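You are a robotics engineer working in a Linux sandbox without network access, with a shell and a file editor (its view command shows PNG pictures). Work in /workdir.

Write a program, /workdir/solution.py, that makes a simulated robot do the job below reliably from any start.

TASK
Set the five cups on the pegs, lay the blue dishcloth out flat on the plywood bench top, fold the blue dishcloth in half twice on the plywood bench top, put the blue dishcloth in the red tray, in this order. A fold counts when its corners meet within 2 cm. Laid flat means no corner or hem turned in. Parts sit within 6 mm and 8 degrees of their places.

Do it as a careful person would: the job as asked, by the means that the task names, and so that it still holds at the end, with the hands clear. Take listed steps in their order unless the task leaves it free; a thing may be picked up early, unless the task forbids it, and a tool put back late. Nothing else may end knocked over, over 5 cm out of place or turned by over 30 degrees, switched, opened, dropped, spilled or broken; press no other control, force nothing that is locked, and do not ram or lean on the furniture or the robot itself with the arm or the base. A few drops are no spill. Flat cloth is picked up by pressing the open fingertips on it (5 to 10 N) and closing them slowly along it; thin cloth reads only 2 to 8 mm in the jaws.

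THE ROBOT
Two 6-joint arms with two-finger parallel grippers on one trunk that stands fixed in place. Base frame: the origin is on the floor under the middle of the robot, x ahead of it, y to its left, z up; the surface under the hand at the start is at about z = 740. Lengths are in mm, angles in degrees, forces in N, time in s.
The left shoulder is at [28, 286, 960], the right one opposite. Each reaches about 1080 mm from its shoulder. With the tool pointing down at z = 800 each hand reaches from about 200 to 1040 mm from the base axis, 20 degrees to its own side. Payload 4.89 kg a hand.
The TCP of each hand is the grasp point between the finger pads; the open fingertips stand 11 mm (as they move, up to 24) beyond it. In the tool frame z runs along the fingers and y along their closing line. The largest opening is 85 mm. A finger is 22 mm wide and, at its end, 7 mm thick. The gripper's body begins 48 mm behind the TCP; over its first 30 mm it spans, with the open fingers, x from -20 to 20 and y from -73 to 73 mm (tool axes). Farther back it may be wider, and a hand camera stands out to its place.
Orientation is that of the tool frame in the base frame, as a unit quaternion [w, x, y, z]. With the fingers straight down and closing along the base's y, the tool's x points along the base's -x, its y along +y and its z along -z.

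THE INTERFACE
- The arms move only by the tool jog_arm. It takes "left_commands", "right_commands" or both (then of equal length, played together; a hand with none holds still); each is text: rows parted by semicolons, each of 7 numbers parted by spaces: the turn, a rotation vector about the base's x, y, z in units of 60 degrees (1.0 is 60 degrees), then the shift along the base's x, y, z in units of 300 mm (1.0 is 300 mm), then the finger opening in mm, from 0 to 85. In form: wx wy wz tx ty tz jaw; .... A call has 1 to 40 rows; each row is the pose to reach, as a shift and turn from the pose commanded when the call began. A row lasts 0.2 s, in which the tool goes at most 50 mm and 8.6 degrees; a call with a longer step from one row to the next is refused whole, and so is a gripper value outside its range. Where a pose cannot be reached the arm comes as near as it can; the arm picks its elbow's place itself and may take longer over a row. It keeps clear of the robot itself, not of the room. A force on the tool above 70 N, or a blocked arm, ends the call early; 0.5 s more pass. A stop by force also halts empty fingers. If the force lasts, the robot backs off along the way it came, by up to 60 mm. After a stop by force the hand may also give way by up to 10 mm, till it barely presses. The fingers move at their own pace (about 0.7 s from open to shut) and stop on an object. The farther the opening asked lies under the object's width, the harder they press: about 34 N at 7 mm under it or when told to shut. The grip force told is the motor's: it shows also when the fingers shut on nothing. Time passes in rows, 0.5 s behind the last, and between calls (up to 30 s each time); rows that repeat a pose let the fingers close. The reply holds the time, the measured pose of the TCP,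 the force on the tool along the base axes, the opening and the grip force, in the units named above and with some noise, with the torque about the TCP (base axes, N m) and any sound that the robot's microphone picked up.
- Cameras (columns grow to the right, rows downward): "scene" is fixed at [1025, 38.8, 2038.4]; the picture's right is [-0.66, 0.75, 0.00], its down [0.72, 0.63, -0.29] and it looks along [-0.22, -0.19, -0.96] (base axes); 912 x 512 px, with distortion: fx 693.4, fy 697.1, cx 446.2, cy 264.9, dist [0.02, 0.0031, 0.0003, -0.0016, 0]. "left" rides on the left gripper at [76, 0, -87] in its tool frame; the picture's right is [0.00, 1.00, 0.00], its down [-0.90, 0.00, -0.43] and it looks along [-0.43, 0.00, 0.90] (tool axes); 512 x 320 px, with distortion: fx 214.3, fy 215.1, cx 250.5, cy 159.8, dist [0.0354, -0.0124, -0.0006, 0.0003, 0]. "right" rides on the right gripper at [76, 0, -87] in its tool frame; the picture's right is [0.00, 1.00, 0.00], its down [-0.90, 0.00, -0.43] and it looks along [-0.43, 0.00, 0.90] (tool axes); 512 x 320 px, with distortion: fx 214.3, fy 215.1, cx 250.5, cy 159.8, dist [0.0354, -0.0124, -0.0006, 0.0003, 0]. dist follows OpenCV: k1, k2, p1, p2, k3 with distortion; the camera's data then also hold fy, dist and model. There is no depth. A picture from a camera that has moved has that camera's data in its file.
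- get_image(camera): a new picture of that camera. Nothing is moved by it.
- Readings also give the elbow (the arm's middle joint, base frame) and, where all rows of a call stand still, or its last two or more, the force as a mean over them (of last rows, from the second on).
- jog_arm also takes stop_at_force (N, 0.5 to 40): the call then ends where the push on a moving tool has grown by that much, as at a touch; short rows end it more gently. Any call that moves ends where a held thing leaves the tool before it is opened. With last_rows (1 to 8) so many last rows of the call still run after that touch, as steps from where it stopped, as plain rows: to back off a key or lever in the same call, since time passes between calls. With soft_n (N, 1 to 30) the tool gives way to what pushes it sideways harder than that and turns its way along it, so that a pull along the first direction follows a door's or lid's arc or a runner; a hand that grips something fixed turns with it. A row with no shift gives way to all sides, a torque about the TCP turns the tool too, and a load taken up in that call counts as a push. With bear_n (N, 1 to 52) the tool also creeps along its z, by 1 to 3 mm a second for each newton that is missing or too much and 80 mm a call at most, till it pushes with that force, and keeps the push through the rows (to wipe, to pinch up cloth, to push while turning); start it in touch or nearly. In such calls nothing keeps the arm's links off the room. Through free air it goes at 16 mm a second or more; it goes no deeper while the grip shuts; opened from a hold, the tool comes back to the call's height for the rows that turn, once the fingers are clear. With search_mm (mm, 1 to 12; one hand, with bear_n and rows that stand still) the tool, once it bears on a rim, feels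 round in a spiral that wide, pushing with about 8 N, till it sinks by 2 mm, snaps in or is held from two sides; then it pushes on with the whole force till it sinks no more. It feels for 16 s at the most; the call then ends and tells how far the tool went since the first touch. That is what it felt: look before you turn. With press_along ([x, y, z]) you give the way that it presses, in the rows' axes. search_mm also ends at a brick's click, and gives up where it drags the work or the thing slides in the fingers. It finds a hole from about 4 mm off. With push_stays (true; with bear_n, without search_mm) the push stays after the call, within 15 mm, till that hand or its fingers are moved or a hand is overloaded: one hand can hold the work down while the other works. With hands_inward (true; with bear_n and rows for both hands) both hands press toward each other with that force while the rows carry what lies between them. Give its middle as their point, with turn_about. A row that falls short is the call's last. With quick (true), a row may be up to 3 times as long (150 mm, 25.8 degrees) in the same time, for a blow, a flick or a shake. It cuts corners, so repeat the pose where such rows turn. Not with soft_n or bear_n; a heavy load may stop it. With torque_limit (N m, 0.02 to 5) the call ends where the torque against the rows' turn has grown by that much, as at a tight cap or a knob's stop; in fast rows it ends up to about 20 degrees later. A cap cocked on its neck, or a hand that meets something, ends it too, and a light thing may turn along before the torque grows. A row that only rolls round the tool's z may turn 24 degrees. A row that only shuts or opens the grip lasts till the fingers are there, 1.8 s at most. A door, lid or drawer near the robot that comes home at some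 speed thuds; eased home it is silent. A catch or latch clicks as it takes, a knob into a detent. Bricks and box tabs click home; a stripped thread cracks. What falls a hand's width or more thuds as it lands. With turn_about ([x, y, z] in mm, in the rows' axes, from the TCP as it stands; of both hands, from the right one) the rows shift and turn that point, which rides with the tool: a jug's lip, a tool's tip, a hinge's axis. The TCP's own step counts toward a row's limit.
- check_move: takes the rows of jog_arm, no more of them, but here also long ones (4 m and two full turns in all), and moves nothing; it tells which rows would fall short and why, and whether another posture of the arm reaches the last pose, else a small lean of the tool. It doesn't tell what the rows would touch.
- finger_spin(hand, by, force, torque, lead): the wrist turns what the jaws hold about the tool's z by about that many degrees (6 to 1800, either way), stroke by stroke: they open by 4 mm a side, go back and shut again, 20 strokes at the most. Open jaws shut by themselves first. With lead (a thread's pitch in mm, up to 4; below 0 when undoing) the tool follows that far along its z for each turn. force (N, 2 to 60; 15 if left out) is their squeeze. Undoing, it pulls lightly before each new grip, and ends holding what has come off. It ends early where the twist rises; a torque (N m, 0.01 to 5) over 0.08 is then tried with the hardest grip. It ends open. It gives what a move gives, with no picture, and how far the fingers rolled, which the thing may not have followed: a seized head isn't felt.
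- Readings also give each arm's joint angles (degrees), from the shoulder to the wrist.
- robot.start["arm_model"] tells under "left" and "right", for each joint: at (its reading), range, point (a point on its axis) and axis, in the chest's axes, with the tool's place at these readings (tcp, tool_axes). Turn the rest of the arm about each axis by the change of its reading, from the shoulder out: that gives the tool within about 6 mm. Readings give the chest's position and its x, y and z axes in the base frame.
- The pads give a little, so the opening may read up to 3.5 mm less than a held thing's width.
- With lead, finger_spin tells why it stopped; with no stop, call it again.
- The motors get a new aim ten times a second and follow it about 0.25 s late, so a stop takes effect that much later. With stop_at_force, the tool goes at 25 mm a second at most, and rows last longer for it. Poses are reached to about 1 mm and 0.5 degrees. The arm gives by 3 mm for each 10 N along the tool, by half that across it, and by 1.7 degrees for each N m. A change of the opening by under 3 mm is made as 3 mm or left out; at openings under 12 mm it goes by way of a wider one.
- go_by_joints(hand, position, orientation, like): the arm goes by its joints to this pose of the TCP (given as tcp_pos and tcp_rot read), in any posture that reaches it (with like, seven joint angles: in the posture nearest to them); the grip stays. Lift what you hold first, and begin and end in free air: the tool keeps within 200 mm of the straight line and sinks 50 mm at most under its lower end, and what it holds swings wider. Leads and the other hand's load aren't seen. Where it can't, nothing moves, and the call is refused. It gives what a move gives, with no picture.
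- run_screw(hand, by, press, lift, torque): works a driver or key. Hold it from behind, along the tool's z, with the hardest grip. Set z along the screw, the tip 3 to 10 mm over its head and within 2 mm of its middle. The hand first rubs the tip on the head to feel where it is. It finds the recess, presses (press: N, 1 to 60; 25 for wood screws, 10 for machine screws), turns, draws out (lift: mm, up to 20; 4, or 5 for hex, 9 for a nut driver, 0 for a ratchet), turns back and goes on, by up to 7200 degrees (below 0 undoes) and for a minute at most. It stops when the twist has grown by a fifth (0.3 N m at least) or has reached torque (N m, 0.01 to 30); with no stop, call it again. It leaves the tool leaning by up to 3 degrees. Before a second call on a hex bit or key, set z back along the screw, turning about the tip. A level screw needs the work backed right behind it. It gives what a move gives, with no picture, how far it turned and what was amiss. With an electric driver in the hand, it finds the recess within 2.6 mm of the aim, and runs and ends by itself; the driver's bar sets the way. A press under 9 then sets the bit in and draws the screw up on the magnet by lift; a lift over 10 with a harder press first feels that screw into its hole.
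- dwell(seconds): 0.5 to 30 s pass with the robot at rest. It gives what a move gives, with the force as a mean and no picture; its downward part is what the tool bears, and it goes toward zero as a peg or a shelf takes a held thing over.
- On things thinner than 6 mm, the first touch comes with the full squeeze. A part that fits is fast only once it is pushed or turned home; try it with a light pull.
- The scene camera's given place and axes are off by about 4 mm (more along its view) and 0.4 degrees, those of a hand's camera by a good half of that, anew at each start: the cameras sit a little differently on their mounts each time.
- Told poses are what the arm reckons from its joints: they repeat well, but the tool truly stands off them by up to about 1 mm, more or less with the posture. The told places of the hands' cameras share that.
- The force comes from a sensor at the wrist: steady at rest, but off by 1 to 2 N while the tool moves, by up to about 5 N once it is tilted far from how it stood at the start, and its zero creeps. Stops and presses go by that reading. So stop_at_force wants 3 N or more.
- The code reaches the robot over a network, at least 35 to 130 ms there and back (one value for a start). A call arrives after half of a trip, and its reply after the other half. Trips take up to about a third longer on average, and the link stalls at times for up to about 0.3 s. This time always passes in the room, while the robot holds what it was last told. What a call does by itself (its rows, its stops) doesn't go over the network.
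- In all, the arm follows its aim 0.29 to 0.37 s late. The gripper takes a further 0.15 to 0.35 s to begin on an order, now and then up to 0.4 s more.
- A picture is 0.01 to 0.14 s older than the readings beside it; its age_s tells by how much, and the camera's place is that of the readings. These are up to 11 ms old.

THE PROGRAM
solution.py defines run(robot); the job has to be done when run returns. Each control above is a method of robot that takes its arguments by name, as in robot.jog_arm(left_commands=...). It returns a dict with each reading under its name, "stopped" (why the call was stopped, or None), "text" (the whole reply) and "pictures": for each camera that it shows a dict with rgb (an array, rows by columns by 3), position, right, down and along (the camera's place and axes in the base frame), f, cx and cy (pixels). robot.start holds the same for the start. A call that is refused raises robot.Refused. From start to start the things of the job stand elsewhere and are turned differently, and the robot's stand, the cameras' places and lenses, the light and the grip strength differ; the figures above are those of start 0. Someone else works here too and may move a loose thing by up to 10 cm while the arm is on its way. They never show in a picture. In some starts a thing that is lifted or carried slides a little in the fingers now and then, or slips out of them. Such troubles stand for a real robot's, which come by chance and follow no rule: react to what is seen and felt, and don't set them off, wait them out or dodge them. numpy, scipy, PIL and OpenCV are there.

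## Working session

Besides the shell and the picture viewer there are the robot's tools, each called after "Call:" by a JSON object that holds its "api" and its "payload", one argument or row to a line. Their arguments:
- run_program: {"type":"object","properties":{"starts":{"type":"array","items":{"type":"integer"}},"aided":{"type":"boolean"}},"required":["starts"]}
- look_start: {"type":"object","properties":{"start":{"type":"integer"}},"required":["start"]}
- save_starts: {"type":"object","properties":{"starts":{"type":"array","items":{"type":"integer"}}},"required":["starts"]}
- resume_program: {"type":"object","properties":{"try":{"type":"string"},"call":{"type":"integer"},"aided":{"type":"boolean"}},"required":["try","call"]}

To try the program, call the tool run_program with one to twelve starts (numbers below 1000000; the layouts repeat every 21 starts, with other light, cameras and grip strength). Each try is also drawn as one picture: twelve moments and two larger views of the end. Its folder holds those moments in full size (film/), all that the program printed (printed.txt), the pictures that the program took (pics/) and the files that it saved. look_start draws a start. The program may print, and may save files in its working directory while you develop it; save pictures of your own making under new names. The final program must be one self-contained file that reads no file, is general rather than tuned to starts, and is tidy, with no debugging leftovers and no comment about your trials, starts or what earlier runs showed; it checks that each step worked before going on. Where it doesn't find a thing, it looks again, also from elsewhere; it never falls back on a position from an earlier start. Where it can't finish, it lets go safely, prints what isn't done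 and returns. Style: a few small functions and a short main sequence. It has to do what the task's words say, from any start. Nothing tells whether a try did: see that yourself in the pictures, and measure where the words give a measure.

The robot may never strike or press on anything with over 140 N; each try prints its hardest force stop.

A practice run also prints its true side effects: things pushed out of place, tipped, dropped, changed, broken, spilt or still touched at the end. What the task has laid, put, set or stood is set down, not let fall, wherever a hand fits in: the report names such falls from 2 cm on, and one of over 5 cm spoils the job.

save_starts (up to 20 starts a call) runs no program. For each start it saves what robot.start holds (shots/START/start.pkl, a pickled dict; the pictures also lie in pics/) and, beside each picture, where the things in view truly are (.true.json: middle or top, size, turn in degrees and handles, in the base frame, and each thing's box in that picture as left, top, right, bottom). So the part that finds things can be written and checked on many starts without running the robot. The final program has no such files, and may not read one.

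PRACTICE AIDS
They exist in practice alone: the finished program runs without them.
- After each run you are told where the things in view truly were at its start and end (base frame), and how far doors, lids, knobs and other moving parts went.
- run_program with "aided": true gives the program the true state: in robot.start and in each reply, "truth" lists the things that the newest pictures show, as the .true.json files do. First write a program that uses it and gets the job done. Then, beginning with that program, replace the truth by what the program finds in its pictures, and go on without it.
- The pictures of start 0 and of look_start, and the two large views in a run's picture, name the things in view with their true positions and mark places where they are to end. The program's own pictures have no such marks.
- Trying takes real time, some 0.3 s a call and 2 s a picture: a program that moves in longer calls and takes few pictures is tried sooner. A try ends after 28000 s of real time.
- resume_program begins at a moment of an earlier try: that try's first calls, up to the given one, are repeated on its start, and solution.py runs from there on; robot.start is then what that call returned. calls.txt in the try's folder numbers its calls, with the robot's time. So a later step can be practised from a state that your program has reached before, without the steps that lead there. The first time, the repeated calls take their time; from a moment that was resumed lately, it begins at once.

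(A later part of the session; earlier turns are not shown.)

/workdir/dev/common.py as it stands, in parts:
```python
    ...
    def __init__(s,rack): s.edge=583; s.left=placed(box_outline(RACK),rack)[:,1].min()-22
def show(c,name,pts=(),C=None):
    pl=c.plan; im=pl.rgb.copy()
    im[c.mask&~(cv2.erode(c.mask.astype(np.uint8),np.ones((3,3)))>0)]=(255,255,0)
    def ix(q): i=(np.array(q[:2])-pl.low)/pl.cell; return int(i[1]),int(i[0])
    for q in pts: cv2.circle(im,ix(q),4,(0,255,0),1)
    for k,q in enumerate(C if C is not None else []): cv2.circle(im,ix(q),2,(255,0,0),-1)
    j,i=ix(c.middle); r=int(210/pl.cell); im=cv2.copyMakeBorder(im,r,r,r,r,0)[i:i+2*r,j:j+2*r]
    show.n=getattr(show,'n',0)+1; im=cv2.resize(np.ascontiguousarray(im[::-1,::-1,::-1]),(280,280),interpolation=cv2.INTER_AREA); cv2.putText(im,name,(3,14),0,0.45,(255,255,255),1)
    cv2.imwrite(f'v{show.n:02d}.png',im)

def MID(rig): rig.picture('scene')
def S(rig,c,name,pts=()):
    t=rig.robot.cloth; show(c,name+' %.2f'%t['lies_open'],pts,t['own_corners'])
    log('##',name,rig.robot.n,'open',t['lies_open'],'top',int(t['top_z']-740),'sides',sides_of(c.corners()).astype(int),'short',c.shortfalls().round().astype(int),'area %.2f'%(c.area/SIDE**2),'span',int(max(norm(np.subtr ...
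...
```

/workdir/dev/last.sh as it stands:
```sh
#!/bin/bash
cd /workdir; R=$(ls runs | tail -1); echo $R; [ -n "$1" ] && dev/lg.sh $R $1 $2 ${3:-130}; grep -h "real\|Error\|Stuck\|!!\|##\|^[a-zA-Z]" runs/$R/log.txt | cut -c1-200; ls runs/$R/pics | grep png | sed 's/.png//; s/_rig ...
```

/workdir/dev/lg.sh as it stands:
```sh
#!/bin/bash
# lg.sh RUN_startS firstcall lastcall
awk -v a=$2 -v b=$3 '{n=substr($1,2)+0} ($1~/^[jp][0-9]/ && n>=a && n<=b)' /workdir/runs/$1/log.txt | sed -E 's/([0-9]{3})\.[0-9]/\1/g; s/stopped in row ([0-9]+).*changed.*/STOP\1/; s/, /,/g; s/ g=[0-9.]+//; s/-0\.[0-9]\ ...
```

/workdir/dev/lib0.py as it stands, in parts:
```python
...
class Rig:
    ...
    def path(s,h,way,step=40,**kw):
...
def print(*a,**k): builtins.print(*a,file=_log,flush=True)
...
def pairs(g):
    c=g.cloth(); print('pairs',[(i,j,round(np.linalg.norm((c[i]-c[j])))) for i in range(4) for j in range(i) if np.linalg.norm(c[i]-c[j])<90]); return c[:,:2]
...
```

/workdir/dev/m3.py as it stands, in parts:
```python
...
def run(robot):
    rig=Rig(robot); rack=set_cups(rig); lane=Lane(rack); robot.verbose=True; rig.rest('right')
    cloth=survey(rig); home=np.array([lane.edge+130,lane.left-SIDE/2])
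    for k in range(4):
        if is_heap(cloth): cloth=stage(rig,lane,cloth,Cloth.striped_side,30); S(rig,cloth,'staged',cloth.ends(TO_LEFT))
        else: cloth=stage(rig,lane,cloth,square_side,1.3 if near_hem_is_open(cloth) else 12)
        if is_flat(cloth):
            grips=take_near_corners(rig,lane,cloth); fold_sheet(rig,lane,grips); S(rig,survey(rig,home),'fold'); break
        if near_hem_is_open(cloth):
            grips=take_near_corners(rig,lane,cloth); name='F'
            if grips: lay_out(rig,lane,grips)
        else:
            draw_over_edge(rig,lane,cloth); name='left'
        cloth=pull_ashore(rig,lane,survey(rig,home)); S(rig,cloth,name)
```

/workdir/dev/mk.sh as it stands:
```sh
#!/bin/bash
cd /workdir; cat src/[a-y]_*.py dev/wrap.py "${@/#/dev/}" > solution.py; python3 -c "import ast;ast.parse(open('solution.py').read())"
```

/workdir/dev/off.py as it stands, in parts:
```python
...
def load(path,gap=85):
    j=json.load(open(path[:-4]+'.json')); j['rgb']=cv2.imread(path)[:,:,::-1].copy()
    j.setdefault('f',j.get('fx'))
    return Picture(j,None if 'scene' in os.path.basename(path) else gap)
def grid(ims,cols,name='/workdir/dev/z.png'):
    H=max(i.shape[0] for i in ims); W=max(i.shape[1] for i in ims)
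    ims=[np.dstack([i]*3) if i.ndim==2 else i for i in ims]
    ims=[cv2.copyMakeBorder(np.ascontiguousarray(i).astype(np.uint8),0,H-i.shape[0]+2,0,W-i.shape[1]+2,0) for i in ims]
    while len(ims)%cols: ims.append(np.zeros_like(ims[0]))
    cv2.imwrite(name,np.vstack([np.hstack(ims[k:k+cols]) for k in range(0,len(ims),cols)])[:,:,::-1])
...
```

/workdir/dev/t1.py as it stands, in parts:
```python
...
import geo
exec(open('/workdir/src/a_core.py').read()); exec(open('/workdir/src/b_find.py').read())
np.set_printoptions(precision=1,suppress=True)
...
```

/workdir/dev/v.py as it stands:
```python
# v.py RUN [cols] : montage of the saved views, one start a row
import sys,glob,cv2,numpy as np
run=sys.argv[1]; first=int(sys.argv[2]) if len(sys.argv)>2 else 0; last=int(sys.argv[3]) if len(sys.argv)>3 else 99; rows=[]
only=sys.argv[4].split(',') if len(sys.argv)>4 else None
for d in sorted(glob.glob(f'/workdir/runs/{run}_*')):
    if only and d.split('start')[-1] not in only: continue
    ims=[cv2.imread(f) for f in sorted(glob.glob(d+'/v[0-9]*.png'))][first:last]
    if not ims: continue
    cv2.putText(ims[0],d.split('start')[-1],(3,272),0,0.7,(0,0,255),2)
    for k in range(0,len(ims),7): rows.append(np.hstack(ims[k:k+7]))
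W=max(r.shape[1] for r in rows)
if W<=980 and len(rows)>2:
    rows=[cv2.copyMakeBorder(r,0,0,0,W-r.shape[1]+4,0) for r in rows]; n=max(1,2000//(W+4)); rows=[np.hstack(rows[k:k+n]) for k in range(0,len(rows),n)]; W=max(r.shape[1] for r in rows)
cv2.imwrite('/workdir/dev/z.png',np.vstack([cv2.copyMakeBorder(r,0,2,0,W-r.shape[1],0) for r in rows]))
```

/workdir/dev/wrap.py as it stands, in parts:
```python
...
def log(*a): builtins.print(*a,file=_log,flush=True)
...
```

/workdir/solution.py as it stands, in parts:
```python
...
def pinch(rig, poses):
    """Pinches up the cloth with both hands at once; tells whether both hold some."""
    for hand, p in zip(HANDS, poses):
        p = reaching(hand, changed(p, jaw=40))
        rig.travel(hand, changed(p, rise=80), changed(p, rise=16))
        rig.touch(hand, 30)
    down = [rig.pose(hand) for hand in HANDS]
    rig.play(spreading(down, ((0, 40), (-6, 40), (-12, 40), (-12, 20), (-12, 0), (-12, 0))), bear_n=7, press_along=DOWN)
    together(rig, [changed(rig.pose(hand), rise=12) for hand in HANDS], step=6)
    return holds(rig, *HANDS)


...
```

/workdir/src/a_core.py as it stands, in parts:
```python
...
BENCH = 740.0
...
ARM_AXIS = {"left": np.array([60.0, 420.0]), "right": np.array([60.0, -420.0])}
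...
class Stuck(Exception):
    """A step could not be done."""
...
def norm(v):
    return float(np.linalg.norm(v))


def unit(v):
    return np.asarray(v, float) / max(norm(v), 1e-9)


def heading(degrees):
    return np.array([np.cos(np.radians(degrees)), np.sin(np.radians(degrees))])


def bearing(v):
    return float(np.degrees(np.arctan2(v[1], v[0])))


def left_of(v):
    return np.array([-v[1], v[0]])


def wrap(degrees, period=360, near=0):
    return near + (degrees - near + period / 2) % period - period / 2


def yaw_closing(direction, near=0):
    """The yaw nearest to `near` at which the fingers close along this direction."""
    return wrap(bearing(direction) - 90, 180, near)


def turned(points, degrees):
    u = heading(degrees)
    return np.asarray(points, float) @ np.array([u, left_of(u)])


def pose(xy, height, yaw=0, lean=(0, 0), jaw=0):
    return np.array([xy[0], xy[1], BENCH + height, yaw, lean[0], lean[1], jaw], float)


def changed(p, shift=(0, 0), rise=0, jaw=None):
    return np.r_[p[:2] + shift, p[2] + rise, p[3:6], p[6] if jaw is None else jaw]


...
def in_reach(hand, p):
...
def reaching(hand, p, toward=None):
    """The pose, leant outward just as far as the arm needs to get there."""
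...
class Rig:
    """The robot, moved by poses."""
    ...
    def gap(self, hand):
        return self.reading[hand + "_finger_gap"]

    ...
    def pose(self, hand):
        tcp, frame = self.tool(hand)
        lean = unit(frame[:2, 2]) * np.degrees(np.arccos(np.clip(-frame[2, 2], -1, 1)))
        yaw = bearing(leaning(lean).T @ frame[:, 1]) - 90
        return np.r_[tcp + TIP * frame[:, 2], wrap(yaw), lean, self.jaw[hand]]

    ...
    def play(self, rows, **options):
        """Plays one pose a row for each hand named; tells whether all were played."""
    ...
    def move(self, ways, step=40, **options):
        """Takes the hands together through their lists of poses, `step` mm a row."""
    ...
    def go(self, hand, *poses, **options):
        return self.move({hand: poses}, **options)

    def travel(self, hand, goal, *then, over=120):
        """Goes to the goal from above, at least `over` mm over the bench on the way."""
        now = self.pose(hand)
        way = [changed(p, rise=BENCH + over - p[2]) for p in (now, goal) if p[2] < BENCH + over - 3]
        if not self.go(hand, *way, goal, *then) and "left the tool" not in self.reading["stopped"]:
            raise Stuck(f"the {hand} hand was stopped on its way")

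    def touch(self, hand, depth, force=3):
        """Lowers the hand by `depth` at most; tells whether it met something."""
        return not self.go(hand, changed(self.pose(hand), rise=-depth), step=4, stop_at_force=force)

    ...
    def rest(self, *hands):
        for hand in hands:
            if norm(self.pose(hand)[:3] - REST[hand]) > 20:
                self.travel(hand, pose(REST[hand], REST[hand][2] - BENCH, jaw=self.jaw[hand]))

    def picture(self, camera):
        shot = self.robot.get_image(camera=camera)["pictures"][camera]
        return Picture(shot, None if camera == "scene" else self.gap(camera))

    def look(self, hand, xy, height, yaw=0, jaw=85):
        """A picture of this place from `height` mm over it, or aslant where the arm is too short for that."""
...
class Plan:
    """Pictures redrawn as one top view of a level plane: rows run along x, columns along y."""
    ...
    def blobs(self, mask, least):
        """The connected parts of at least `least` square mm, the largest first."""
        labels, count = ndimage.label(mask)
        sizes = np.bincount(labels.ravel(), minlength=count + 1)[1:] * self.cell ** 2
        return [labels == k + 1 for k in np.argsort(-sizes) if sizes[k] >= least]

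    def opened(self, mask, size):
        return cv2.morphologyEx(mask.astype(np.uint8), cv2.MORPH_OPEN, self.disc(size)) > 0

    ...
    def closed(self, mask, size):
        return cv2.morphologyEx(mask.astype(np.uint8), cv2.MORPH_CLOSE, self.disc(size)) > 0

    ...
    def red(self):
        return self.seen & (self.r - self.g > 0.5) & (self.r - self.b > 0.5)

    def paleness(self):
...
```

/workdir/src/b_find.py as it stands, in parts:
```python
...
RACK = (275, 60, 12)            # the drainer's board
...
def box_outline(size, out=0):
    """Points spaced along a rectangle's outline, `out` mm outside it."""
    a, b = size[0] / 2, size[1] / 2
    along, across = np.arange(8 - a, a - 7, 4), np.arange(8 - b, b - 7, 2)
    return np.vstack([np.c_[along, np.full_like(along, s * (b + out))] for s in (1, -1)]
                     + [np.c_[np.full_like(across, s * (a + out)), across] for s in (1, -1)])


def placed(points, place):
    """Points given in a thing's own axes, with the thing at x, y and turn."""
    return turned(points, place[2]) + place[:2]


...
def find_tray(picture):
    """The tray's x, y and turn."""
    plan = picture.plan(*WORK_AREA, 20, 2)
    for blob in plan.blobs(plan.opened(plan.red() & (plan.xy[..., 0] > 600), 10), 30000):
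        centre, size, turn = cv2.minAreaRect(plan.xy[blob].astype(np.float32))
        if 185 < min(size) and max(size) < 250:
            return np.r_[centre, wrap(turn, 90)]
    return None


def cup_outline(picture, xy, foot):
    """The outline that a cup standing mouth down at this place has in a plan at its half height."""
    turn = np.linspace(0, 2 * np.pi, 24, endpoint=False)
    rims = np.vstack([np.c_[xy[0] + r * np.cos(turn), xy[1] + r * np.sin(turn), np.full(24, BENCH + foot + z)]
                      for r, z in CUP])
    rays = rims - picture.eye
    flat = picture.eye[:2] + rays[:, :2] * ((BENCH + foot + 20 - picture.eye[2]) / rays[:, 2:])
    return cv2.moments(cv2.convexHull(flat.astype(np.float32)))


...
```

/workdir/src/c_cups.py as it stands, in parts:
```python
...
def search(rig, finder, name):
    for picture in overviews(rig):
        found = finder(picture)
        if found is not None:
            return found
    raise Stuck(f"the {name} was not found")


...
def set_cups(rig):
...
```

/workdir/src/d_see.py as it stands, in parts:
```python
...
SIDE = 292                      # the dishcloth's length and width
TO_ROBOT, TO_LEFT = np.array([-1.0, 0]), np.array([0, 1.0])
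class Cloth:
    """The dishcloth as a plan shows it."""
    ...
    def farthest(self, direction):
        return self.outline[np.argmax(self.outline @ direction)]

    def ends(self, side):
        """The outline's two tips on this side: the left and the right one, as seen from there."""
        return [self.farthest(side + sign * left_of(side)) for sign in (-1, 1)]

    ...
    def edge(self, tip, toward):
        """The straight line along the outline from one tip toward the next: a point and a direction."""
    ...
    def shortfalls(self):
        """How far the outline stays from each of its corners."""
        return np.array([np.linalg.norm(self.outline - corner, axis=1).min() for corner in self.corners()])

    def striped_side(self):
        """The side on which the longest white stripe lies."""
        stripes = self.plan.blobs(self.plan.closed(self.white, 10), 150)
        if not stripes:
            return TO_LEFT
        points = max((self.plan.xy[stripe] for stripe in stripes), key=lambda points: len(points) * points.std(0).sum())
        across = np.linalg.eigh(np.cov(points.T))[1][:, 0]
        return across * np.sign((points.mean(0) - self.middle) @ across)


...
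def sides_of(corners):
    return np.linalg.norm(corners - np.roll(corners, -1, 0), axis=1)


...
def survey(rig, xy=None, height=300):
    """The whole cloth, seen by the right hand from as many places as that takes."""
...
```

View /workdir/dev/z.png

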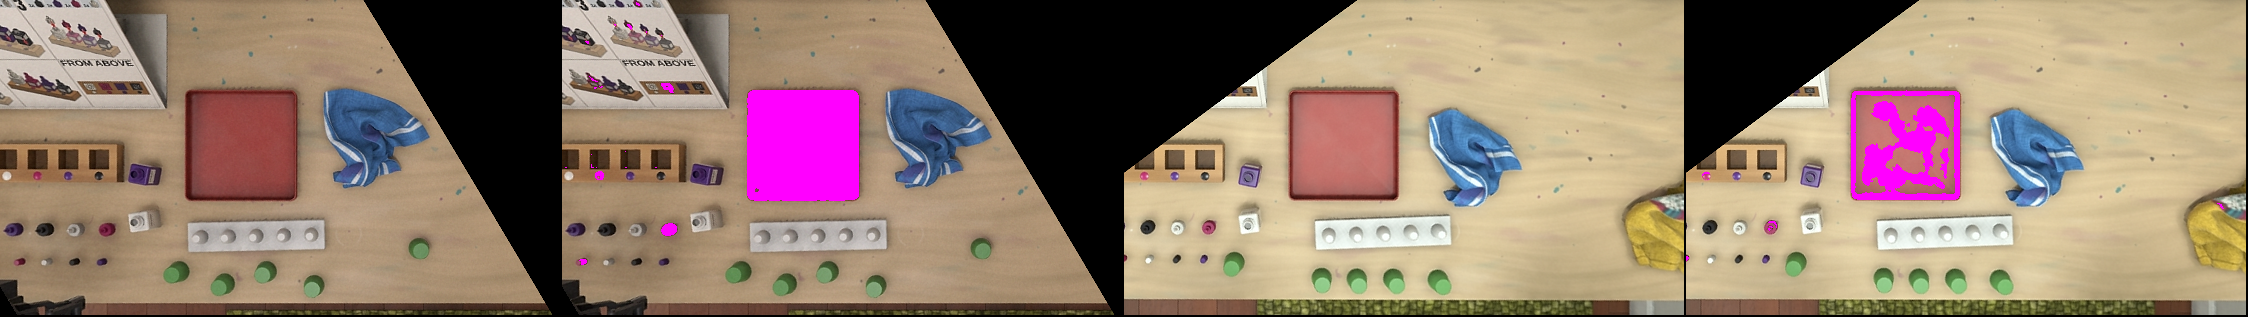

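```bash
cd /workdir && python3 - <<'E'
s=open('src/a_core.py').read()
s=s.replace('''        return self.seen & (self.r - self.g > 0.5) & (self.r - self.b > 0.5)
''','''        return self.seen & (self.r - self.g > 0.42) & (self.r - self.b > 0.42) & (self.g - self.b < 0.3)
''')
open('src/a_core.py','w').write(s)
s=open('src/b_find.py').read()
s=s.replace('''    for blob in plan.blobs(plan.opened(plan.red() & (plan.xy[..., 0] > 600), 10), 30000):
''','''    red = ndimage.binary_fill_holes(plan.closed(plan.red() & (plan.xy[..., 0] > 620), 6))
    for blob in plan.blobs(plan.opened(red, 14), 30000):
''')
s=s.replace('''def cup_outline(''','''def find_edge(picture):
    """The x of the bench's near edge, in a picture taken from over the bench."""
    plan = picture.plan(picture.eye[:2] - (200, 120), picture.eye[:2] + (30, 120), 0)
    colour = np.dstack([plan.r, plan.g, plan.b])
    alike = np.exp(-((colour - np.median(colour[-60:][plan.wood[-60:]], axis=0)) ** 2).sum(-1) / 0.5).mean(1)
    rise = np.convolve(alike, np.repeat([1, -1], 12), "valid")
    return plan.low[0] + rise.argmax() + 11.5 if rise.max() > 4 else None


def cup_outline(''')
open('src/b_find.py','w').write(s)
E
cat > src/e_handle.py <<'E'


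# ---------------------------------------------------------------- handling the cloth

HANDS = ("left", "right")
SIDEWAYS = {"left": 1, "right": -1}
DOWN = [0, 0, -1]


def slide(rig, *way):
    """Presses the open right hand lightly on the cloth and takes it through the (place, yaw) pairs."""
    at, yaw = way[0]
    rig.travel("right", pose(at, 65, yaw, jaw=70), pose(at, 20, yaw, jaw=70), over=90)
    rig.touch("right", 40)
    height = rig.pose("right")[2] - BENCH
    rig.go("right", *[pose(xy, height, yaw, jaw=70) for xy, yaw in way[1:]], step=12, bear_n=4, press_along=DOWN)
    rig.go("right", changed(rig.pose("right"), rise=30), changed(rig.pose("right"), rise=80), step=25)


def shift(rig, lane, cloth, by, turn=0):
    """Slides the cloth by so much and turns it about its middle, pulling near its leading edge."""
    def moved(xy):
        return cloth.middle + by + turned(xy - cloth.middle, turn)

    way = unit(by)
    depth = ndimage.distance_transform_edt(cloth.mask)[cloth.mask] * cloth.plan.cell
    spots = cloth.points[depth > min(55, 0.85 * depth.max())]
    ashore = np.minimum(spots[:, 0], moved(spots)[:, 0]) - lane.edge - 18 - 35 * abs(way[1])
    ahead, aside = turned(spots - cloth.middle, -bearing(way)).T
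    lever = np.clip(-np.radians(turn) * cloth.points.var(0).sum() / (norm(by) + 10), -30, 30)
    at = spots[np.argmax(ahead - 2 * abs(aside - lever) + 9 * np.minimum(ashore, 0))]
    yaw = yaw_closing(left_of(way), -turn / 2)
    round_the_rack = [((at[0], moved(at)[1]), yaw + turn)] if by[0] < -60 and by[1] < -10 else []
    slide(rig, (at, yaw), *round_the_rack, (moved(at), yaw + turn))


def pull_ashore(rig, lane, cloth):
    """Slides what hangs over the edge onto the bench."""
    for _ in range(3):
        if cloth.farthest(TO_ROBOT)[0] > lane.edge + 2:
            break
        by = np.array([np.clip(lane.edge + SIDE + 20 - cloth.farthest(-TO_ROBOT)[0], 45, 110), 0])
        shift(rig, lane, cloth, by)
        cloth = survey(rig, cloth.middle + 0.7 * by)
    return cloth


def stage(rig, lane, cloth, front=Cloth.square_front, slack=3):
    """Slides the cloth into the corner between the bench's edge and the drainer, this side to the robot."""
    for _ in range(4):
        turn = wrap(180 - bearing(front(cloth)))
        points = cloth.middle + turned(cloth.outline - cloth.middle, turn)
        by = np.array([lane.edge + 22 - points[:, 0].min(), lane.left - points[:, 1].max()])
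        if abs(turn) < slack and -20 < by[0] < 14 and abs(by[1] - 3) < 13:
            break
        if norm(by) < 3 * abs(turn) < 60:
            by[0] += 3 * abs(turn)
        shift(rig, lane, cloth, by, turn)
        cloth = pull_ashore(rig, lane, survey(rig, cloth.middle + by))
    return cloth


def together(rig, *stages, step=25):
    """Takes both hands through pairs of poses; tells whether they got there with the cloth."""
    return rig.move(dict(zip(HANDS, zip(*stages))), step=step) and holding(rig)


def holding(rig):
    return all(rig.gap(hand) > 1 for hand in HANDS)


def let_go(rig, back=0, rise=0):
    """Opens both hands a little, draws them so far back and lifts them."""
    held = {hand: changed(rig.pose(hand), jaw=22) for hand in HANDS}
    rig.move({hand: [changed(p, rise=rise)] * 4 for hand, p in held.items()})
    rig.move({hand: [changed(p, -back * unit(p[4:6]), rise + 5), changed(p, -1.3 * back * unit(p[4:6]), 70)]
              for hand, p in held.items()}, step=12)
    rig.rest("left")


def left_reach(y, height):
    """How far out the left hand gets at this y."""
    return next((x for x in range(900, 600, -5)
                 if in_reach("left", pose((x, y), height, 0, 50 * unit(np.array([x, y]) - ARM_AXIS["left"])))), 600)


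def lay_down(rig, lane):
    """Draws whatever the hands still hold onto the bench and lets go of it."""
    now = [rig.pose(hand) for hand in HANDS]
    ahead = np.array([min(left_reach(now[0][1], 55), lane.edge + SIDE + 10) - now[0][0], 0])
    for _ in range(2):
        if rig.move({hand: [changed(p, ahead, BENCH + 55 - p[2])] for hand, p in zip(HANDS, now)}, step=15):
            break
    let_go(rig)
E
cat > src/f_spread.py <<'E'


# ---------------------------------------------------------------- spreading the cloth

def is_heap(cloth):
    return cloth.area < 0.45 * SIDE ** 2


def is_flat(cloth):
    return sides_of(cloth.corners()).min() > SIDE - 13 and cloth.shortfalls().max() < 7 and cloth.area > 0.93 * SIDE ** 2


def pinch_spot(cloth, tip, inward, deeper):
    """The place nearest to this tip at which both fingers stand on the cloth."""
    way, fingers = unit(heading(inward) + unit(cloth.middle - tip)), 23 * heading(inward + 90)
    spots = [tip + depth * way for depth in range(16, 60, 2)]
    return next((xy for xy in spots if cloth.plan.at(cloth.mask, [xy + fingers, xy - fingers]).min() > 0.5), spots[-1]) + deeper * way


def pinch(rig, poses):
    """Pinches up the cloth with both hands at once; tells whether both hold some."""
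    rig.rest("right")
    for hand, p in zip(HANDS, poses):
        p = reaching(hand, changed(p, jaw=40))
        rig.travel(hand, changed(p, rise=80), changed(p, rise=20))
        rig.touch(hand, 34)
    down = {hand: rig.pose(hand) for hand in HANDS}
    closer = unit(down["right"][:2] - down["left"][:2])
    rig.play({hand: [changed(p, SIDEWAYS[hand] * slack * closer, jaw=jaw)
                     for slack, jaw in ((0, 40), (3, 40), (6, 40), (6, 20), (6, 0), (6, 0))] for hand, p in down.items()},
             bear_n=7, press_along=DOWN)
    return together(rig, [changed(rig.pose(hand), rise=12) for hand in HANDS], step=6)


def draw_over_edge(rig, lane, cloth, side, deeper):
    """Pinches the two corners of one side, hangs the cloth before the bench and draws it over the edge onto the top."""
    tips = sorted(cloth.ends(side), key=lambda tip: tip[0] - tip[1])
    angle = bearing(tips[1] - tips[0])
    inward = bearing(tips[0] - ARM_AXIS["left"]), angle + (135 if side is TO_ROBOT else -135)
    grips = [pinch_spot(cloth, tip, way, deeper) for tip, way in zip(tips, inward)]
    yaws = wrap(inward[0], 180, 35 if side is TO_ROBOT else 125) - (0 if side is not TO_ROBOT else 0), wrap(inward[1], 180, 45)
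    if side is TO_ROBOT:
        yaws = inward[0], yaws[1]
    span, angle = norm(grips[1] - grips[0]) - 20, bearing(grips[1] - grips[0])
    S(rig, cloth, 'near' if side is TO_ROBOT else 'left', grips)

    def at(out, height, share=1):
        left, turn = np.array([lane.edge + out, lane.left - 25]), share * (-90 - angle)
        return (pose(left, height, yaws[0] + turn, (15, -20)),
                pose(left + span * heading(angle + turn), height, yaws[1] + turn))

    if not pinch(rig, (pose(grips[0], 0, yaws[0], 22 * heading(inward[0])), pose(grips[1], 0, yaws[1]))):
        return let_go(rig)
    if together(rig, at(grips[0][0] - lane.edge, 110, 0), at(45, 290, 0.5), at(45, 300)):
        rig.go("right", changed(rig.pose("right"), (0, span - 300)), step=2.5, stop_at_force=3)
        span = rig.pose("left")[1] - rig.pose("right")[1] - 8
        if holding(rig) and together(rig, at(-60, 290), at(-60, 60), at(-60, 56), at(-60, 56), at(-60, 56), at(-60, 56)):
            together(rig, at(60, 56), step=15)
    lay_down(rig, lane)


def spread(rig, lane, cloth):
    """Hangs the cloth up and draws it out, by one side after another, till it lies flat."""
    for attempt in range(12):
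        cloth = pull_ashore(rig, lane, cloth)
        if is_heap(cloth):
            cloth, side = stage(rig, lane, cloth, Cloth.striped_side, 30), TO_ROBOT
        else:
            cloth = stage(rig, lane, cloth, slack=3 if is_flat(cloth) else 12)
            if is_flat(cloth):
                return cloth
            side = TO_LEFT if np.subtract(*cloth.ends(TO_LEFT))[0] > 190 else TO_ROBOT
        draw_over_edge(rig, lane, cloth, side, 3 * (attempt % 3 == 2))
        cloth = survey(rig, lane.middle)
    raise Stuck("the dishcloth would not lie flat")
E
cat > src/g_fold.py <<'E'


# ---------------------------------------------------------------- folding

REACH_IN = 11                   # how near the fingertips come to the bench's edge


def slanted(hand, xy, height, turn, tilt, jaw=0):
    """A pose with one finger over the other, pointing across a near corner; the place is that of the lower fingertip."""
    azimuth = turn - 45 * SIDEWAYS[hand]
    forward, upward = jaw / 2 * heading(tilt)
    return pose(xy + forward * heading(azimuth), height + upward, azimuth + 90 * SIDEWAYS[hand], tilt * heading(azimuth), jaw)


def overhang(rig, lane, cloth, length):
    """Slides the near end so far over the bench's edge; gives the places that its corners would have without drooping."""
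    before, turn = cloth.corners(), wrap(180 - bearing(cloth.square_front()))
    near = cloth.middle + turned(before[:2] - cloth.middle, turn)
    by = np.array([lane.edge - length - near[:, 0].mean(), 0])
    shift(rig, lane, cloth, by, turn)
    cloth = survey(rig, cloth.middle + by + (40, 0)); S(rig, cloth, 'overhang')
    after = cloth.corners()
    return np.c_[after[:1:-1, 0] - sides_of(before)[[3, 1]], after[:2, 1]]


def nip(rig, grips):
    """Takes the overhanging corners by their faces; tells whether both are held."""
    def stages(*steps):
        return [[slanted(hand, xy - back * heading(-45 * SIDEWAYS[hand]), height, 0, tilt, jaw) for hand, xy in zip(HANDS, grips)]
                for back, height, tilt, jaw in steps]

    for hand, above in zip(HANDS, *stages((60, 85, 40, 46))):
        rig.travel(hand, above, over=100)
    together(rig, *stages((58, 10, 55, 46), (50, -26, 68, 46)))
    together(rig, *stages((-1, -26, 68, 46), (-1, -16, 68, 46), (1, -7, 68, 46), (3, 0, 68, 46)), step=12)
    together(rig, *stages(*[(3, 1, 68, jaw) for jaw in (36, 26, 16, 0, 0, 0, 0)]))
    return holding(rig)


class Hem:
    """The cloth's near end, held at its corners by both hands."""

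    def __init__(self, rig, lane, cloth, bite):
        for _ in range(3):
            corners = overhang(rig, lane, cloth, bite + REACH_IN)
            self.bite = min(bite + 4, lane.edge - REACH_IN - corners[:, 0].max())
            grips = corners + [(self.bite, -bite), (self.bite, bite)]
            log('corners', corners.ravel(), 'bite', self.bite)
            if self.bite > bite - 6:
                if nip(rig, grips):
                    self.y, self.span = grips[:, 1].mean(), norm(grips[0] - grips[1]) - 2
                    return
                let_go(rig, 40)
            cloth = stage(rig, lane, pull_ashore(rig, lane, survey(rig, cloth.middle)))
        raise Stuck("the dishcloth's corners could not be gripped")

    def at(self, middle, height, tilt, turn=0):
        """The poses that hold the hem's middle at this place."""
        return [slanted(hand, middle + turned((self.bite - 2, SIDEWAYS[hand] * self.span / 2), turn), height, turn, tilt) for hand in HANDS]


def fold(rig, lane, cloth, bite, thickness):
    """Hangs the cloth by its near corners, lays its lower half outward and the upper half back over it."""
    hem = Hem(rig, lane, cloth, bite)

    def over_lane(*way):
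        return [hem.at(np.array([lane.edge + out, hem.y]), height, tilt) for out, height, tilt in way]

    if together(rig, *over_lane((-10, 40, 55), (60, 110, 40), (100, 230, 35), (60, 310, 35), (10, 310, 35))):
        rig.robot.dwell(seconds=2); MID(rig)
        if together(rig, *over_lane((10, 290, 35), (52, 245, 35), (125, 185, 35), (205, 125, 35), (132, 108, 35)), step=15):
            lower = Cloth(Plan([rig.picture(hand) for hand in HANDS], (lane.edge - 20, hem.y - 230), (lane.edge + 130, hem.y + 230), thickness))
            left, right = lower.ends(TO_ROBOT)
            log('bottom', left, right, rig.robot.cloth['own_corners'])
            turn = bearing(left - right) - 90
            together(rig, *[hem.at((left + right) / 2 + (out + SHORT) * heading(turn), height + thickness, tilt, turn)
                            for out, height, tilt in ((48, 62, 45), (10, 22, 55), (0, 13, 55))], step=10); MID(rig); log('held', rig.robot.cloth['own_corners'])
            let_go(rig, 30, 9)
            return survey(rig, (left + right) / 2 + (70, 0), 260)
    lay_down(rig, lane)
    return survey(rig, lane.middle)


def has_size(cloth, width, length):
    """Whether the cloth's layers cover each other in a rectangle of this size."""
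    size = sorted(cv2.minAreaRect(cloth.outline.astype(np.float32))[1])
    log('size', size, cloth.area / (width * length))
    return size[0] < width + 24 and size[1] < length + 28 and cloth.area > 0.9 * width * length


def swing(rig, lane, strip):
    """Turns the strip, which lies across, about its left end till it points away from the robot."""
    pivot = strip.middle + 72 * heading(strip.turn + 90)
    way = []
    for share, angle in zip(np.linspace(0, 1, 13), np.linspace(strip.turn - 90, 0, 13)):
        way.append((pivot + min(1, 3 * share) * np.array([18, -38]) + 182 * heading(angle), angle))
    slide(rig, *way, (way[-1][0] + (35, 0), 0))
    return stage(rig, lane, survey(rig, pivot + (110, -38)), slack=4)
E
cat > src/h_tray.py <<'E'


# ---------------------------------------------------------------- the tray

def inspect_tray(rig):
    """The tray's place, seen from close by."""
    tray = search(rig, find_tray, "tray")
    close = find_tray(rig.look("right", tray[:2] + 30 * TO_ROBOT, 300))
    return tray if close is None else close


def lay_in_tray(rig, lane, packet):
    """Hangs the packet by its near corners, lands its far side in the tray and lays it down toward the robot."""
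    tray = inspect_tray(rig); log('tray', tray)
    hem = Hem(rig, lane, stage(rig, lane, packet, slack=6), 20)
    half = SIDE / 2

    def over_tray(*way):
        return [hem.at(placed([out, 0], tray), height + 4, tilt, tray[2]) for out, height, tilt in way]

    lift = [hem.at(np.array([lane.edge + out, hem.y]), height, tilt) for out, height, tilt in ((-10, 40, 55), (60, 120, 40), (130, 220, 35))]
    if together(rig, *lift, *over_tray((half / 2 - 15, 210, 35), (half / 2 - 15, 150, 35))):
        rig.robot.dwell(seconds=1); MID(rig)
        together(rig, *over_tray((half / 2 - 15, 128, 35), (half / 2 - 45, 100, 35), (22 - half / 2, 45, 40), (-half / 2, 20, 42)), step=10); MID(rig)
        let_go(rig, 26, 12)
    else:
        lay_down(rig, lane)
    return survey(rig, tray[:2], 260)
E
cat > src/i_lane.py <<'E'


# ---------------------------------------------------------------- room for the cloth

class Lane:
    """The free stretch of bench to the right of the drainer and the tray, where the cloth is worked on."""

    def __init__(self, rig, rack):
        tray = search(rig, find_tray, "tray")
        self.left = min(placed(box_outline(RACK), rack)[:, 1].min(), tray[1] - 112) - 24
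        looks = (rig.look("right", np.array([rack[0] - back, self.left - aside]), 260) for back, aside in ((70, 110), (110, 200), (20, 40)))
        self.edge = next((edge for edge in map(find_edge, looks) if edge is not None), None)
        if self.edge is None:
            raise Stuck("the bench's edge was not found")
        self.middle = np.array([self.edge + 130, self.left - SIDE / 2])
        log('lane', self.edge, self.left)
E
python3 - <<'E'
s=open('/workdir/src/d_see.py').read()
s=s.replace('''    def striped_side(self):''','''    def square_front(self):
        """The way that the near edge faces."""
        corners = self.corners()
        return left_of(unit(corners[0] - corners[1] + corners[3] - corners[2])) + unit(corners[0] - corners[3] + corners[1] - corners[2])

    def striped_side(self):''').replace("            return TO_LEFT\n","            return TO_ROBOT\n")
open('/workdir/src/d_see.py','w').write(s)
s=open('/workdir/dev/common.py').read()
s=s[s.index('def show'):]+'SHORT=6\n'
open('/workdir/dev/common.py','w').write(s)
E
cat > dev/m4.py <<'E'
@dev
def run(robot):
    rig=Rig(robot); rack=set_cups(rig); lane=Lane(rig,rack); robot.verbose=True; rig.rest('right')
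    cloth=spread(rig,lane,survey(rig)); S(rig,cloth,'flat')
    strip=fold(rig,lane,cloth,14,2); S(rig,strip,'fold1'); has_size(strip,SIDE/2,SIDE)
    strip=swing(rig,lane,strip); S(rig,strip,'swung')
    packet=fold(rig,lane,strip,18,7); S(rig,packet,'fold2'); has_size(packet,SIDE/2,SIDE/2)
    packet=lay_in_tray(rig,lane,packet); S(rig,packet,'tray'); has_size(packet,SIDE/2,SIDE/2); rig.rest('right')
E
sed 's/rack=set_cups(rig)/rack=search(rig,find_rack,"drainer")/; s/survey(rig))/survey(rig,lane.middle))/' dev/m4.py > dev/x4.py
dev/mk.sh common.py x4.py; python3 - <<'E'
import sys; sys.path.insert(0,'/workdir/dev'); from off import *
print([None if (t:=find_tray(load(glob.glob(f'/workdir/shots/{s}/pics/*scene.png')[0]))) is None else int(t[0]) for s in range(40)])
print([find_edge(load(f)) for f in sorted(glob.glob('/workdir/runs/034_start*/pics/0[0-4]*right.png')) if 620<load(f).eye[0]<720 and load(f).eye[2]>920])
E
```

```text
[896, 900, 896, 899, 896, 892, 900, 890, 901, 895, 896, 895, 905, 897, 893, 889, 894, 894, 909, 890, 898, 897, 896, 898, 906, 894, 891, 900, 903, 895, 892, 887, 901, 895, 900, 897, 901, 899, 906, 899]
[np.float64(573.1), np.float64(573.5), np.float64(573.7), np.float64(579.9), np.float64(579.6), np.float64(580.5), np.float64(580.0), np.float64(578.4), None, np.float64(574.9), None, np.float64(575.0), np.float64(575.8), np.float64(575.4)]
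numpy/_core/fromnumeric.py:3860: RuntimeWarning: Mean of empty slice.
  return _methods._mean(a, axis=axis, dtype=dtype,
numpy/_core/_methods.py:136: RuntimeWarning: invalid value encountered in divide
  ret = um.true_divide(
```

Call:
{"api": "resume_program", "payload": {
  "try": "034_start0",
  "call": 199,
  "aided": true
}}

```text
start 0: the program ran to its end; ended at 605 s after 97 calls; force stops 0; side effects: none; picture: runs/039_start0/film.png
truly, at the start (base frame, mm): cup drainer middle [729.0, -135.0, 761.0], turned -89.0 degrees; green dosing cup middle [644.0, 54.0, 760.0], turned 39.0 degrees; green dosing cup middle [629.0, -21.0, 760.0], turned 103.0 degrees; green dosing cup middle [772.0, -428.0, 760.0], turned -113.0 degrees; green dosing cup middle [648.0, -202.0, 760.0], turned -86.0 degrees; green dosing cup middle [651.0, -364.0, 760.0], turned 156.0 degrees; blue dishcloth middle [942.0, -350.0, 757.0], its own corners [[910.0, -305.0, 741.0], [880.0, -431.0, 754.0], [956.0, -463.0, 741.0], [1032.0, -296.0, 741.0]], 32% lying open; plywood bench top top [888.0, -336.0, 740.0], turned -90.0 degrees; cloth tray top [896.0, -95.0, 744.0], turned -90.0 degrees; white squeeze bottle middle [748.0, 90.0, 778.0], turned -82.0 degrees; purple tip cap middle [663.0, 187.0, 748.0], turned -180.0 degrees; pink nozzle middle [728.0, 177.0, 757.0], turned -180.0 degrees; black tip cap middle [663.0, 242.0, 748.0], turned -180.0 degrees; white nozzle middle [728.0, 239.0, 757.0], turned 180.0 degrees; purple squeeze bottle middle [838.0, 90.0, 778.0], turned -101.0 degrees; white tip cap middle [663.0, 297.0, 748.0], turned -180.0 degrees
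truly, at the end (base frame, mm): cup drainer middle [728.0, -135.0, 761.0], turned -89.0 degrees; green dosing cup middle [724.0, -24.0, 772.0], turned 101.0 degrees; green dosing cup middle [725.0, -79.0, 772.0], turned -165.0 degrees; green dosing cup middle [728.0, -244.0, 772.0], turned -13.0 degrees; green dosing cup middle [726.0, -134.0, 772.0], turned 5.0 degrees; green dosing cup middle [727.0, -190.0, 772.0], turned -107.0 degrees; blue dishcloth middle [740.0, -453.0, 742.0], its own corners [[595.0, -595.0, 746.0], [881.0, -599.0, 741.0], [891.0, -308.0, 747.0], [596.0, -305.0, 741.0]], 98% lying open; plywood bench top top [888.0, -336.0, 740.0], turned -90.0 degrees; cloth tray top [896.0, -95.0, 744.0], turned -90.0 degrees; black tip cap middle [663.0, 242.0, 748.0], turned -180.0 degrees; purple tip cap middle [663.0, 187.0, 748.0], turned -180.0 degrees; white tip cap middle [663.0, 297.0, 748.0], turned -180.0 degrees; pink tip cap middle [663.0, 352.0, 748.0], turned -180.0 degrees; white nozzle middle [728.0, 239.0, 757.0], turned 180.0 degrees; pink nozzle middle [728.0, 177.0, 757.0], turned -180.0 degrees; red tray middle [896.0, -95.0, 752.0], turned -90.0 degrees
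: f(spy)
         ~^^^^^
  File "solution.py", line 944, in run
    strip=fold(rig,lane,cloth,14,2); S(rig,strip,'fold1'); has_size(strip,SIDE/2,SIDE)
  File "solution.py", line 810, in fold
    hem = Hem(rig, lane, cloth, bite)
  File "solution.py", line 801, in __init__
    raise Stuck("the dishcloth's corners could not be gripped")
<run_path>.Stuck: the dishcloth's corners could not be gripped
```

```bash
cd /workdir && dev/last.sh; python3 dev/v.py 039
```

```text
039_start0
lane 574.4 -299.20501784860744
## flat 9 open 0.97 top 12 sides [299 287 284 291] short [2 4 2 2] area 1.01 span 410 [[620,-591,4],[908,-587,1],[911,-301,8],[616,-299,1]]
## overhang 19 open 0.93 top 12 sides [296 277 286 270] short [2 5 1 1] area 0.94 span 409 [[556,-589,-13],[842,-585,1],[844,-299,8],[569,-298,-26]]
corners [ 547.9 -297.5  551.5 -593.5] bite 11.872656249999977
## overhang 59 open 0.92 top 12 sides [296 285 286 277] short [6 3 1 2] area 0.97 span 411 [[555,-596,-4],[846,-597,1],[850,-309,8],[564,-306,-16]]
corners [ 549.2 -305.2  556.  -601.2] bite 7.412695312499977
## overhang 83 open 0.92 top 11 sides [299 282 287 278] short [7 5 2 1] area 0.96 span 411 [[555,-596,-7],[845,-597,1],[849,-309,8],[564,-306,-17]]
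corners [ 551.8 -304.1  556.1 -603.9] bite 7.289526367187477
Traceback (most recent call last):
<run_path>.Stuck: the dishcloth's corners could not be gripped
real 126 robot 605.1
241r 242s 243s 245r 248r 250r 256r 258r 261r 272r 274r 276r 282r 284r 291r 293r 299r 301r 303r 305r 307r 309r 316r 318r 324r 326r 328r 330r 332r 335r 341r 343r 
```

View /workdir/dev/z.png

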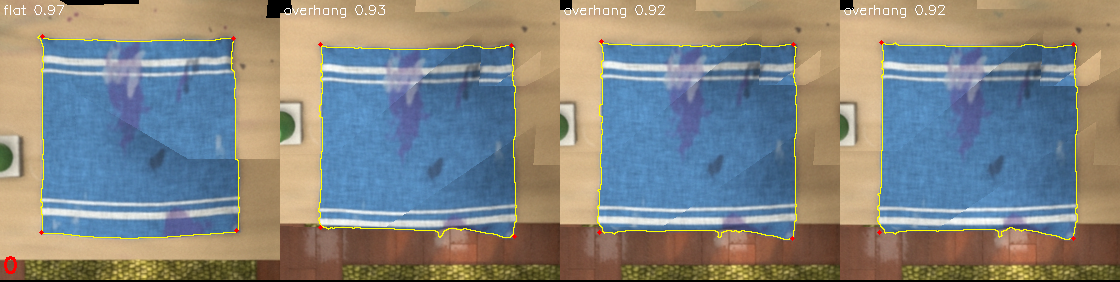

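```bash
cd /workdir && python3 - <<'E'
import sys; sys.path.insert(0,'/workdir/dev'); from off import *
for s in (0,1,6,17):
    t=json.load(open(glob.glob(f'/workdir/shots/{s}/pics/*scene*.true.json')[0]))
    if isinstance(t,dict): t=t.get('things',t.get('truth',t))
    print([x for x in t if 'bench' in x['name']])
ims=[]
for f in ['/workdir/runs/039_start0/pics/245_right.png','/workdir/runs/039_start0/pics/248_right.png']+[f for f in sorted(glob.glob('/workdir/runs/034_start*/pics/0[0-4]*right.png')) if 620<load(f).eye[0]<720 and load(f).eye[2]>920][3:12:3]:
    p=load(f); print(f[-30:],p.eye,find_edge(p))
    pl=p.plan((553,p.eye[1]-30),(613,p.eye[1]+30),0,0.2); im=pl.rgb.copy(); im[150,::6]=(255,0,0); ims.append(up(im))
grid(ims,5)
E
```

```text
[{'name': 'plywood bench top', 'top': [888.0, -336.0, 740.0], 'size': [1713.0, 610.0], 'yaw': -90.0}]
[]
[{'name': 'plywood bench top', 'top': [888.0, -336.0, 740.0], 'size': [1713.0, 610.0], 'yaw': -90.0}]
[{'name': 'plywood bench top', 'top': [888.0, -436.0, 740.0], 'size': [1713.0, 610.0], 'yaw': -90.0}]
/039_start0/pics/245_right.png [ 657.9 -408.8 1000.1] 574.4
/039_start0/pics/248_right.png [ 664.4 -444.  1040.4] None
/034_start1/pics/006_right.png [639.4  19.5 940.1] 579.9
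/034_start1/pics/045_right.png [ 635.5 -234.1  940.9] 580.0
034_start17/pics/030_right.png [ 624.4 -175.4  940.2] 574.9
numpy/_core/fromnumeric.py:3860: RuntimeWarning: Mean of empty slice.
  return _methods._mean(a, axis=axis, dtype=dtype,
numpy/_core/_methods.py:136: RuntimeWarning: invalid value encountered in divide
  ret = um.true_divide(
```

View /workdir/dev/z.png

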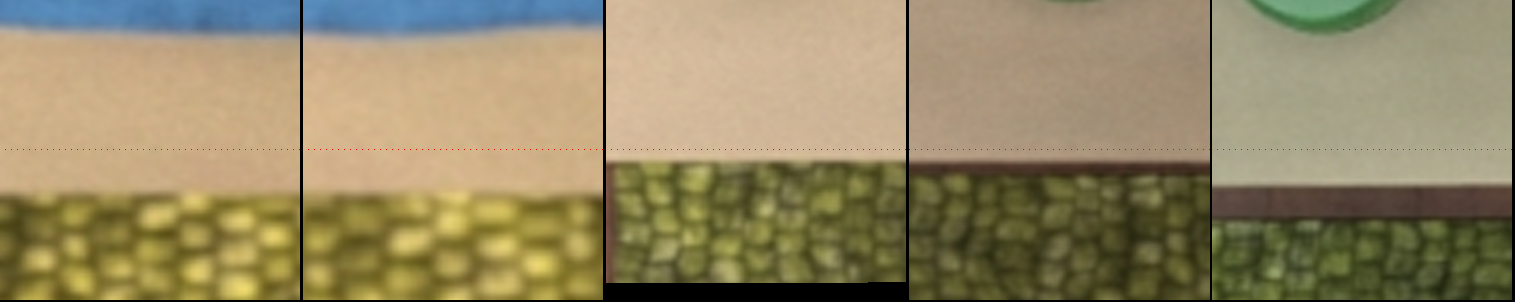

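```bash
cd /workdir && cat > dev/x5.py <<'E'
@dev
def run(robot):
    rig=Rig(robot); robot.verbose=True; rig.rest('right')
    for yaw in (0,90,-90,170):
        p=rig.look('right',np.array([630.,-640]),200,yaw); pl=p.plan((540,-700),(640,-600),0,0.5); a=pl.wood.mean(1); log('edge',yaw,540+0.5*np.argmax(a>0.8))
    c=survey(rig,np.array([750.,-450])); log('seen',c.corners().ravel())
    rig.travel('right',pose((540,-640),100,0),pose((545,-640),-10,0))
    rig.go('right',pose((585,-640),-10,0),step=1.5,stop_at_force=3); log('felt',rig.pose('right')[:3]+[11,0,0], rig.reading['right_wrist_force'])
    rig.go('right',pose((545,-640),-10,0),pose((545,-640),100,0))
E
dev/mk.sh common.py x5.py
```

```text
(no output)
```

Call:
{"api": "resume_program", "payload": {
  "try": "034_start0",
  "call": 199,
  "aided": true
}}

```text
start 0: the program ran to its end; ended at 493 s after 16 calls; force stops 0; side effects: none; picture: runs/040_start0/film.png
truly, at the start (base frame, mm): cup drainer middle [729.0, -135.0, 761.0], turned -89.0 degrees; green dosing cup middle [644.0, 54.0, 760.0], turned 39.0 degrees; green dosing cup middle [629.0, -21.0, 760.0], turned 103.0 degrees; green dosing cup middle [772.0, -428.0, 760.0], turned -113.0 degrees; green dosing cup middle [648.0, -202.0, 760.0], turned -86.0 degrees; green dosing cup middle [651.0, -364.0, 760.0], turned 156.0 degrees; blue dishcloth middle [942.0, -350.0, 757.0], its own corners [[910.0, -305.0, 741.0], [880.0, -431.0, 754.0], [956.0, -463.0, 741.0], [1032.0, -296.0, 741.0]], 32% lying open; plywood bench top top [888.0, -336.0, 740.0], turned -90.0 degrees; cloth tray top [896.0, -95.0, 744.0], turned -90.0 degrees; white squeeze bottle middle [748.0, 90.0, 778.0], turned -82.0 degrees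; purple tip cap middle [663.0, 187.0, 748.0], turned -180.0 degrees; pink nozzle middle [728.0, 177.0, 757.0], turned -180.0 degrees; black tip cap middle [663.0, 242.0, 748.0], turned -180.0 degrees; white nozzle middle [728.0, 239.0, 757.0], turned 180.0 degrees; purple squeeze bottle middle [838.0, 90.0, 778.0], turned -101.0 degrees; white tip cap middle [663.0, 297.0, 748.0], turned -180.0 degrees
truly, at the end (base frame, mm): cup drainer middle [728.0, -135.0, 761.0], turned -89.0 degrees; green dosing cup middle [724.0, -24.0, 772.0], turned 101.0 degrees; green dosing cup middle [725.0, -79.0, 772.0], turned -165.0 degrees; green dosing cup middle [728.0, -244.0, 772.0], turned -13.0 degrees; green dosing cup middle [726.0, -134.0, 772.0], turned 5.0 degrees; green dosing cup middle [727.0, -190.0, 772.0], turned -107.0 degrees; blue dishcloth middle [761.0, -446.0, 742.0], its own corners [[620.0, -591.0, 744.0], [908.0, -587.0, 741.0], [911.0, -301.0, 748.0], [616.0, -299.0, 741.0]], 97% lying open; plywood bench top top [888.0, -336.0, 740.0], turned -90.0 degrees; cloth tray top [896.0, -95.0, 744.0], turned -90.0 degrees; yellow t-shirt middle [744.0, -785.0, 764.0], its own corners (two of the hem, then the upper outer ends) [[737.0, -755.0, 741.0], [725.0, -777.0, 741.0], [768.0, -834.0, 741.0], [664.0, -768.0, 747.0]], the middle of its top edge [805.0, -784.0, 750.0], 23% lying open; black tip cap middle [663.0, 242.0, 748.0], turned -180.0 degrees; purple tip cap middle [663.0, 187.0, 748.0], turned -180.0 degrees; white tip cap middle [663.0, 297.0, 748.0], turned -180.0 degrees; pink tip cap middle [663.0, 352.0, 748.0], turned -180.0 degrees; white nozzle middle [728.0, 239.0, 757.0], turned 180.0 degrees; pink nozzle middle [728.0, 177.0, 757.0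], turned -180.0 degrees
```

```bash
cd /workdir && dev/last.sh 10 20
```

```text
040_start0
j10 t=480 r [766,-449,939] gap=85.0 F=[1.1,0,0] 
p11 right [[620,-591,744],[908,-587,741],[911,-301,748],[616,-299,741]] 0.97 752
j12 t=482 r [904,-355,943] gap=85.0 
p13 right [[620,-591,744],[908,-587,741],[911,-301,748],[616,-299,741]] 0.97 752
j14 t=487 r [545,-640,754] gap=0.0 
j15 t=491 r [567,-640,754] gap=0.0 STOP18
j16 t=492 r [544,-639,863] gap=0.0 
edge 0 573.5
edge 90 576.0
edge -90 572.0
  j8 t=474 r [581.9, -637.5, 838.6] gap=85.0 g=0.0 F=[0.0, -0.4, -0.1]  !!ar as the arm can: row 34 (row 34: joint 6 at its end (1 is at the shoulder); short by 2.0 mm and 6.0 degrees)
edge 170 580.5
seen [ 614.5 -298.9  615.5 -595.5  904.9 -594.   905.5 -303. ]
felt [ 579.  -640.4  730.1] [-0.6, -0.1, -0.5]
real 29 robot 492.5
241r 244r 246r 248r 251r 253r 255r 
```

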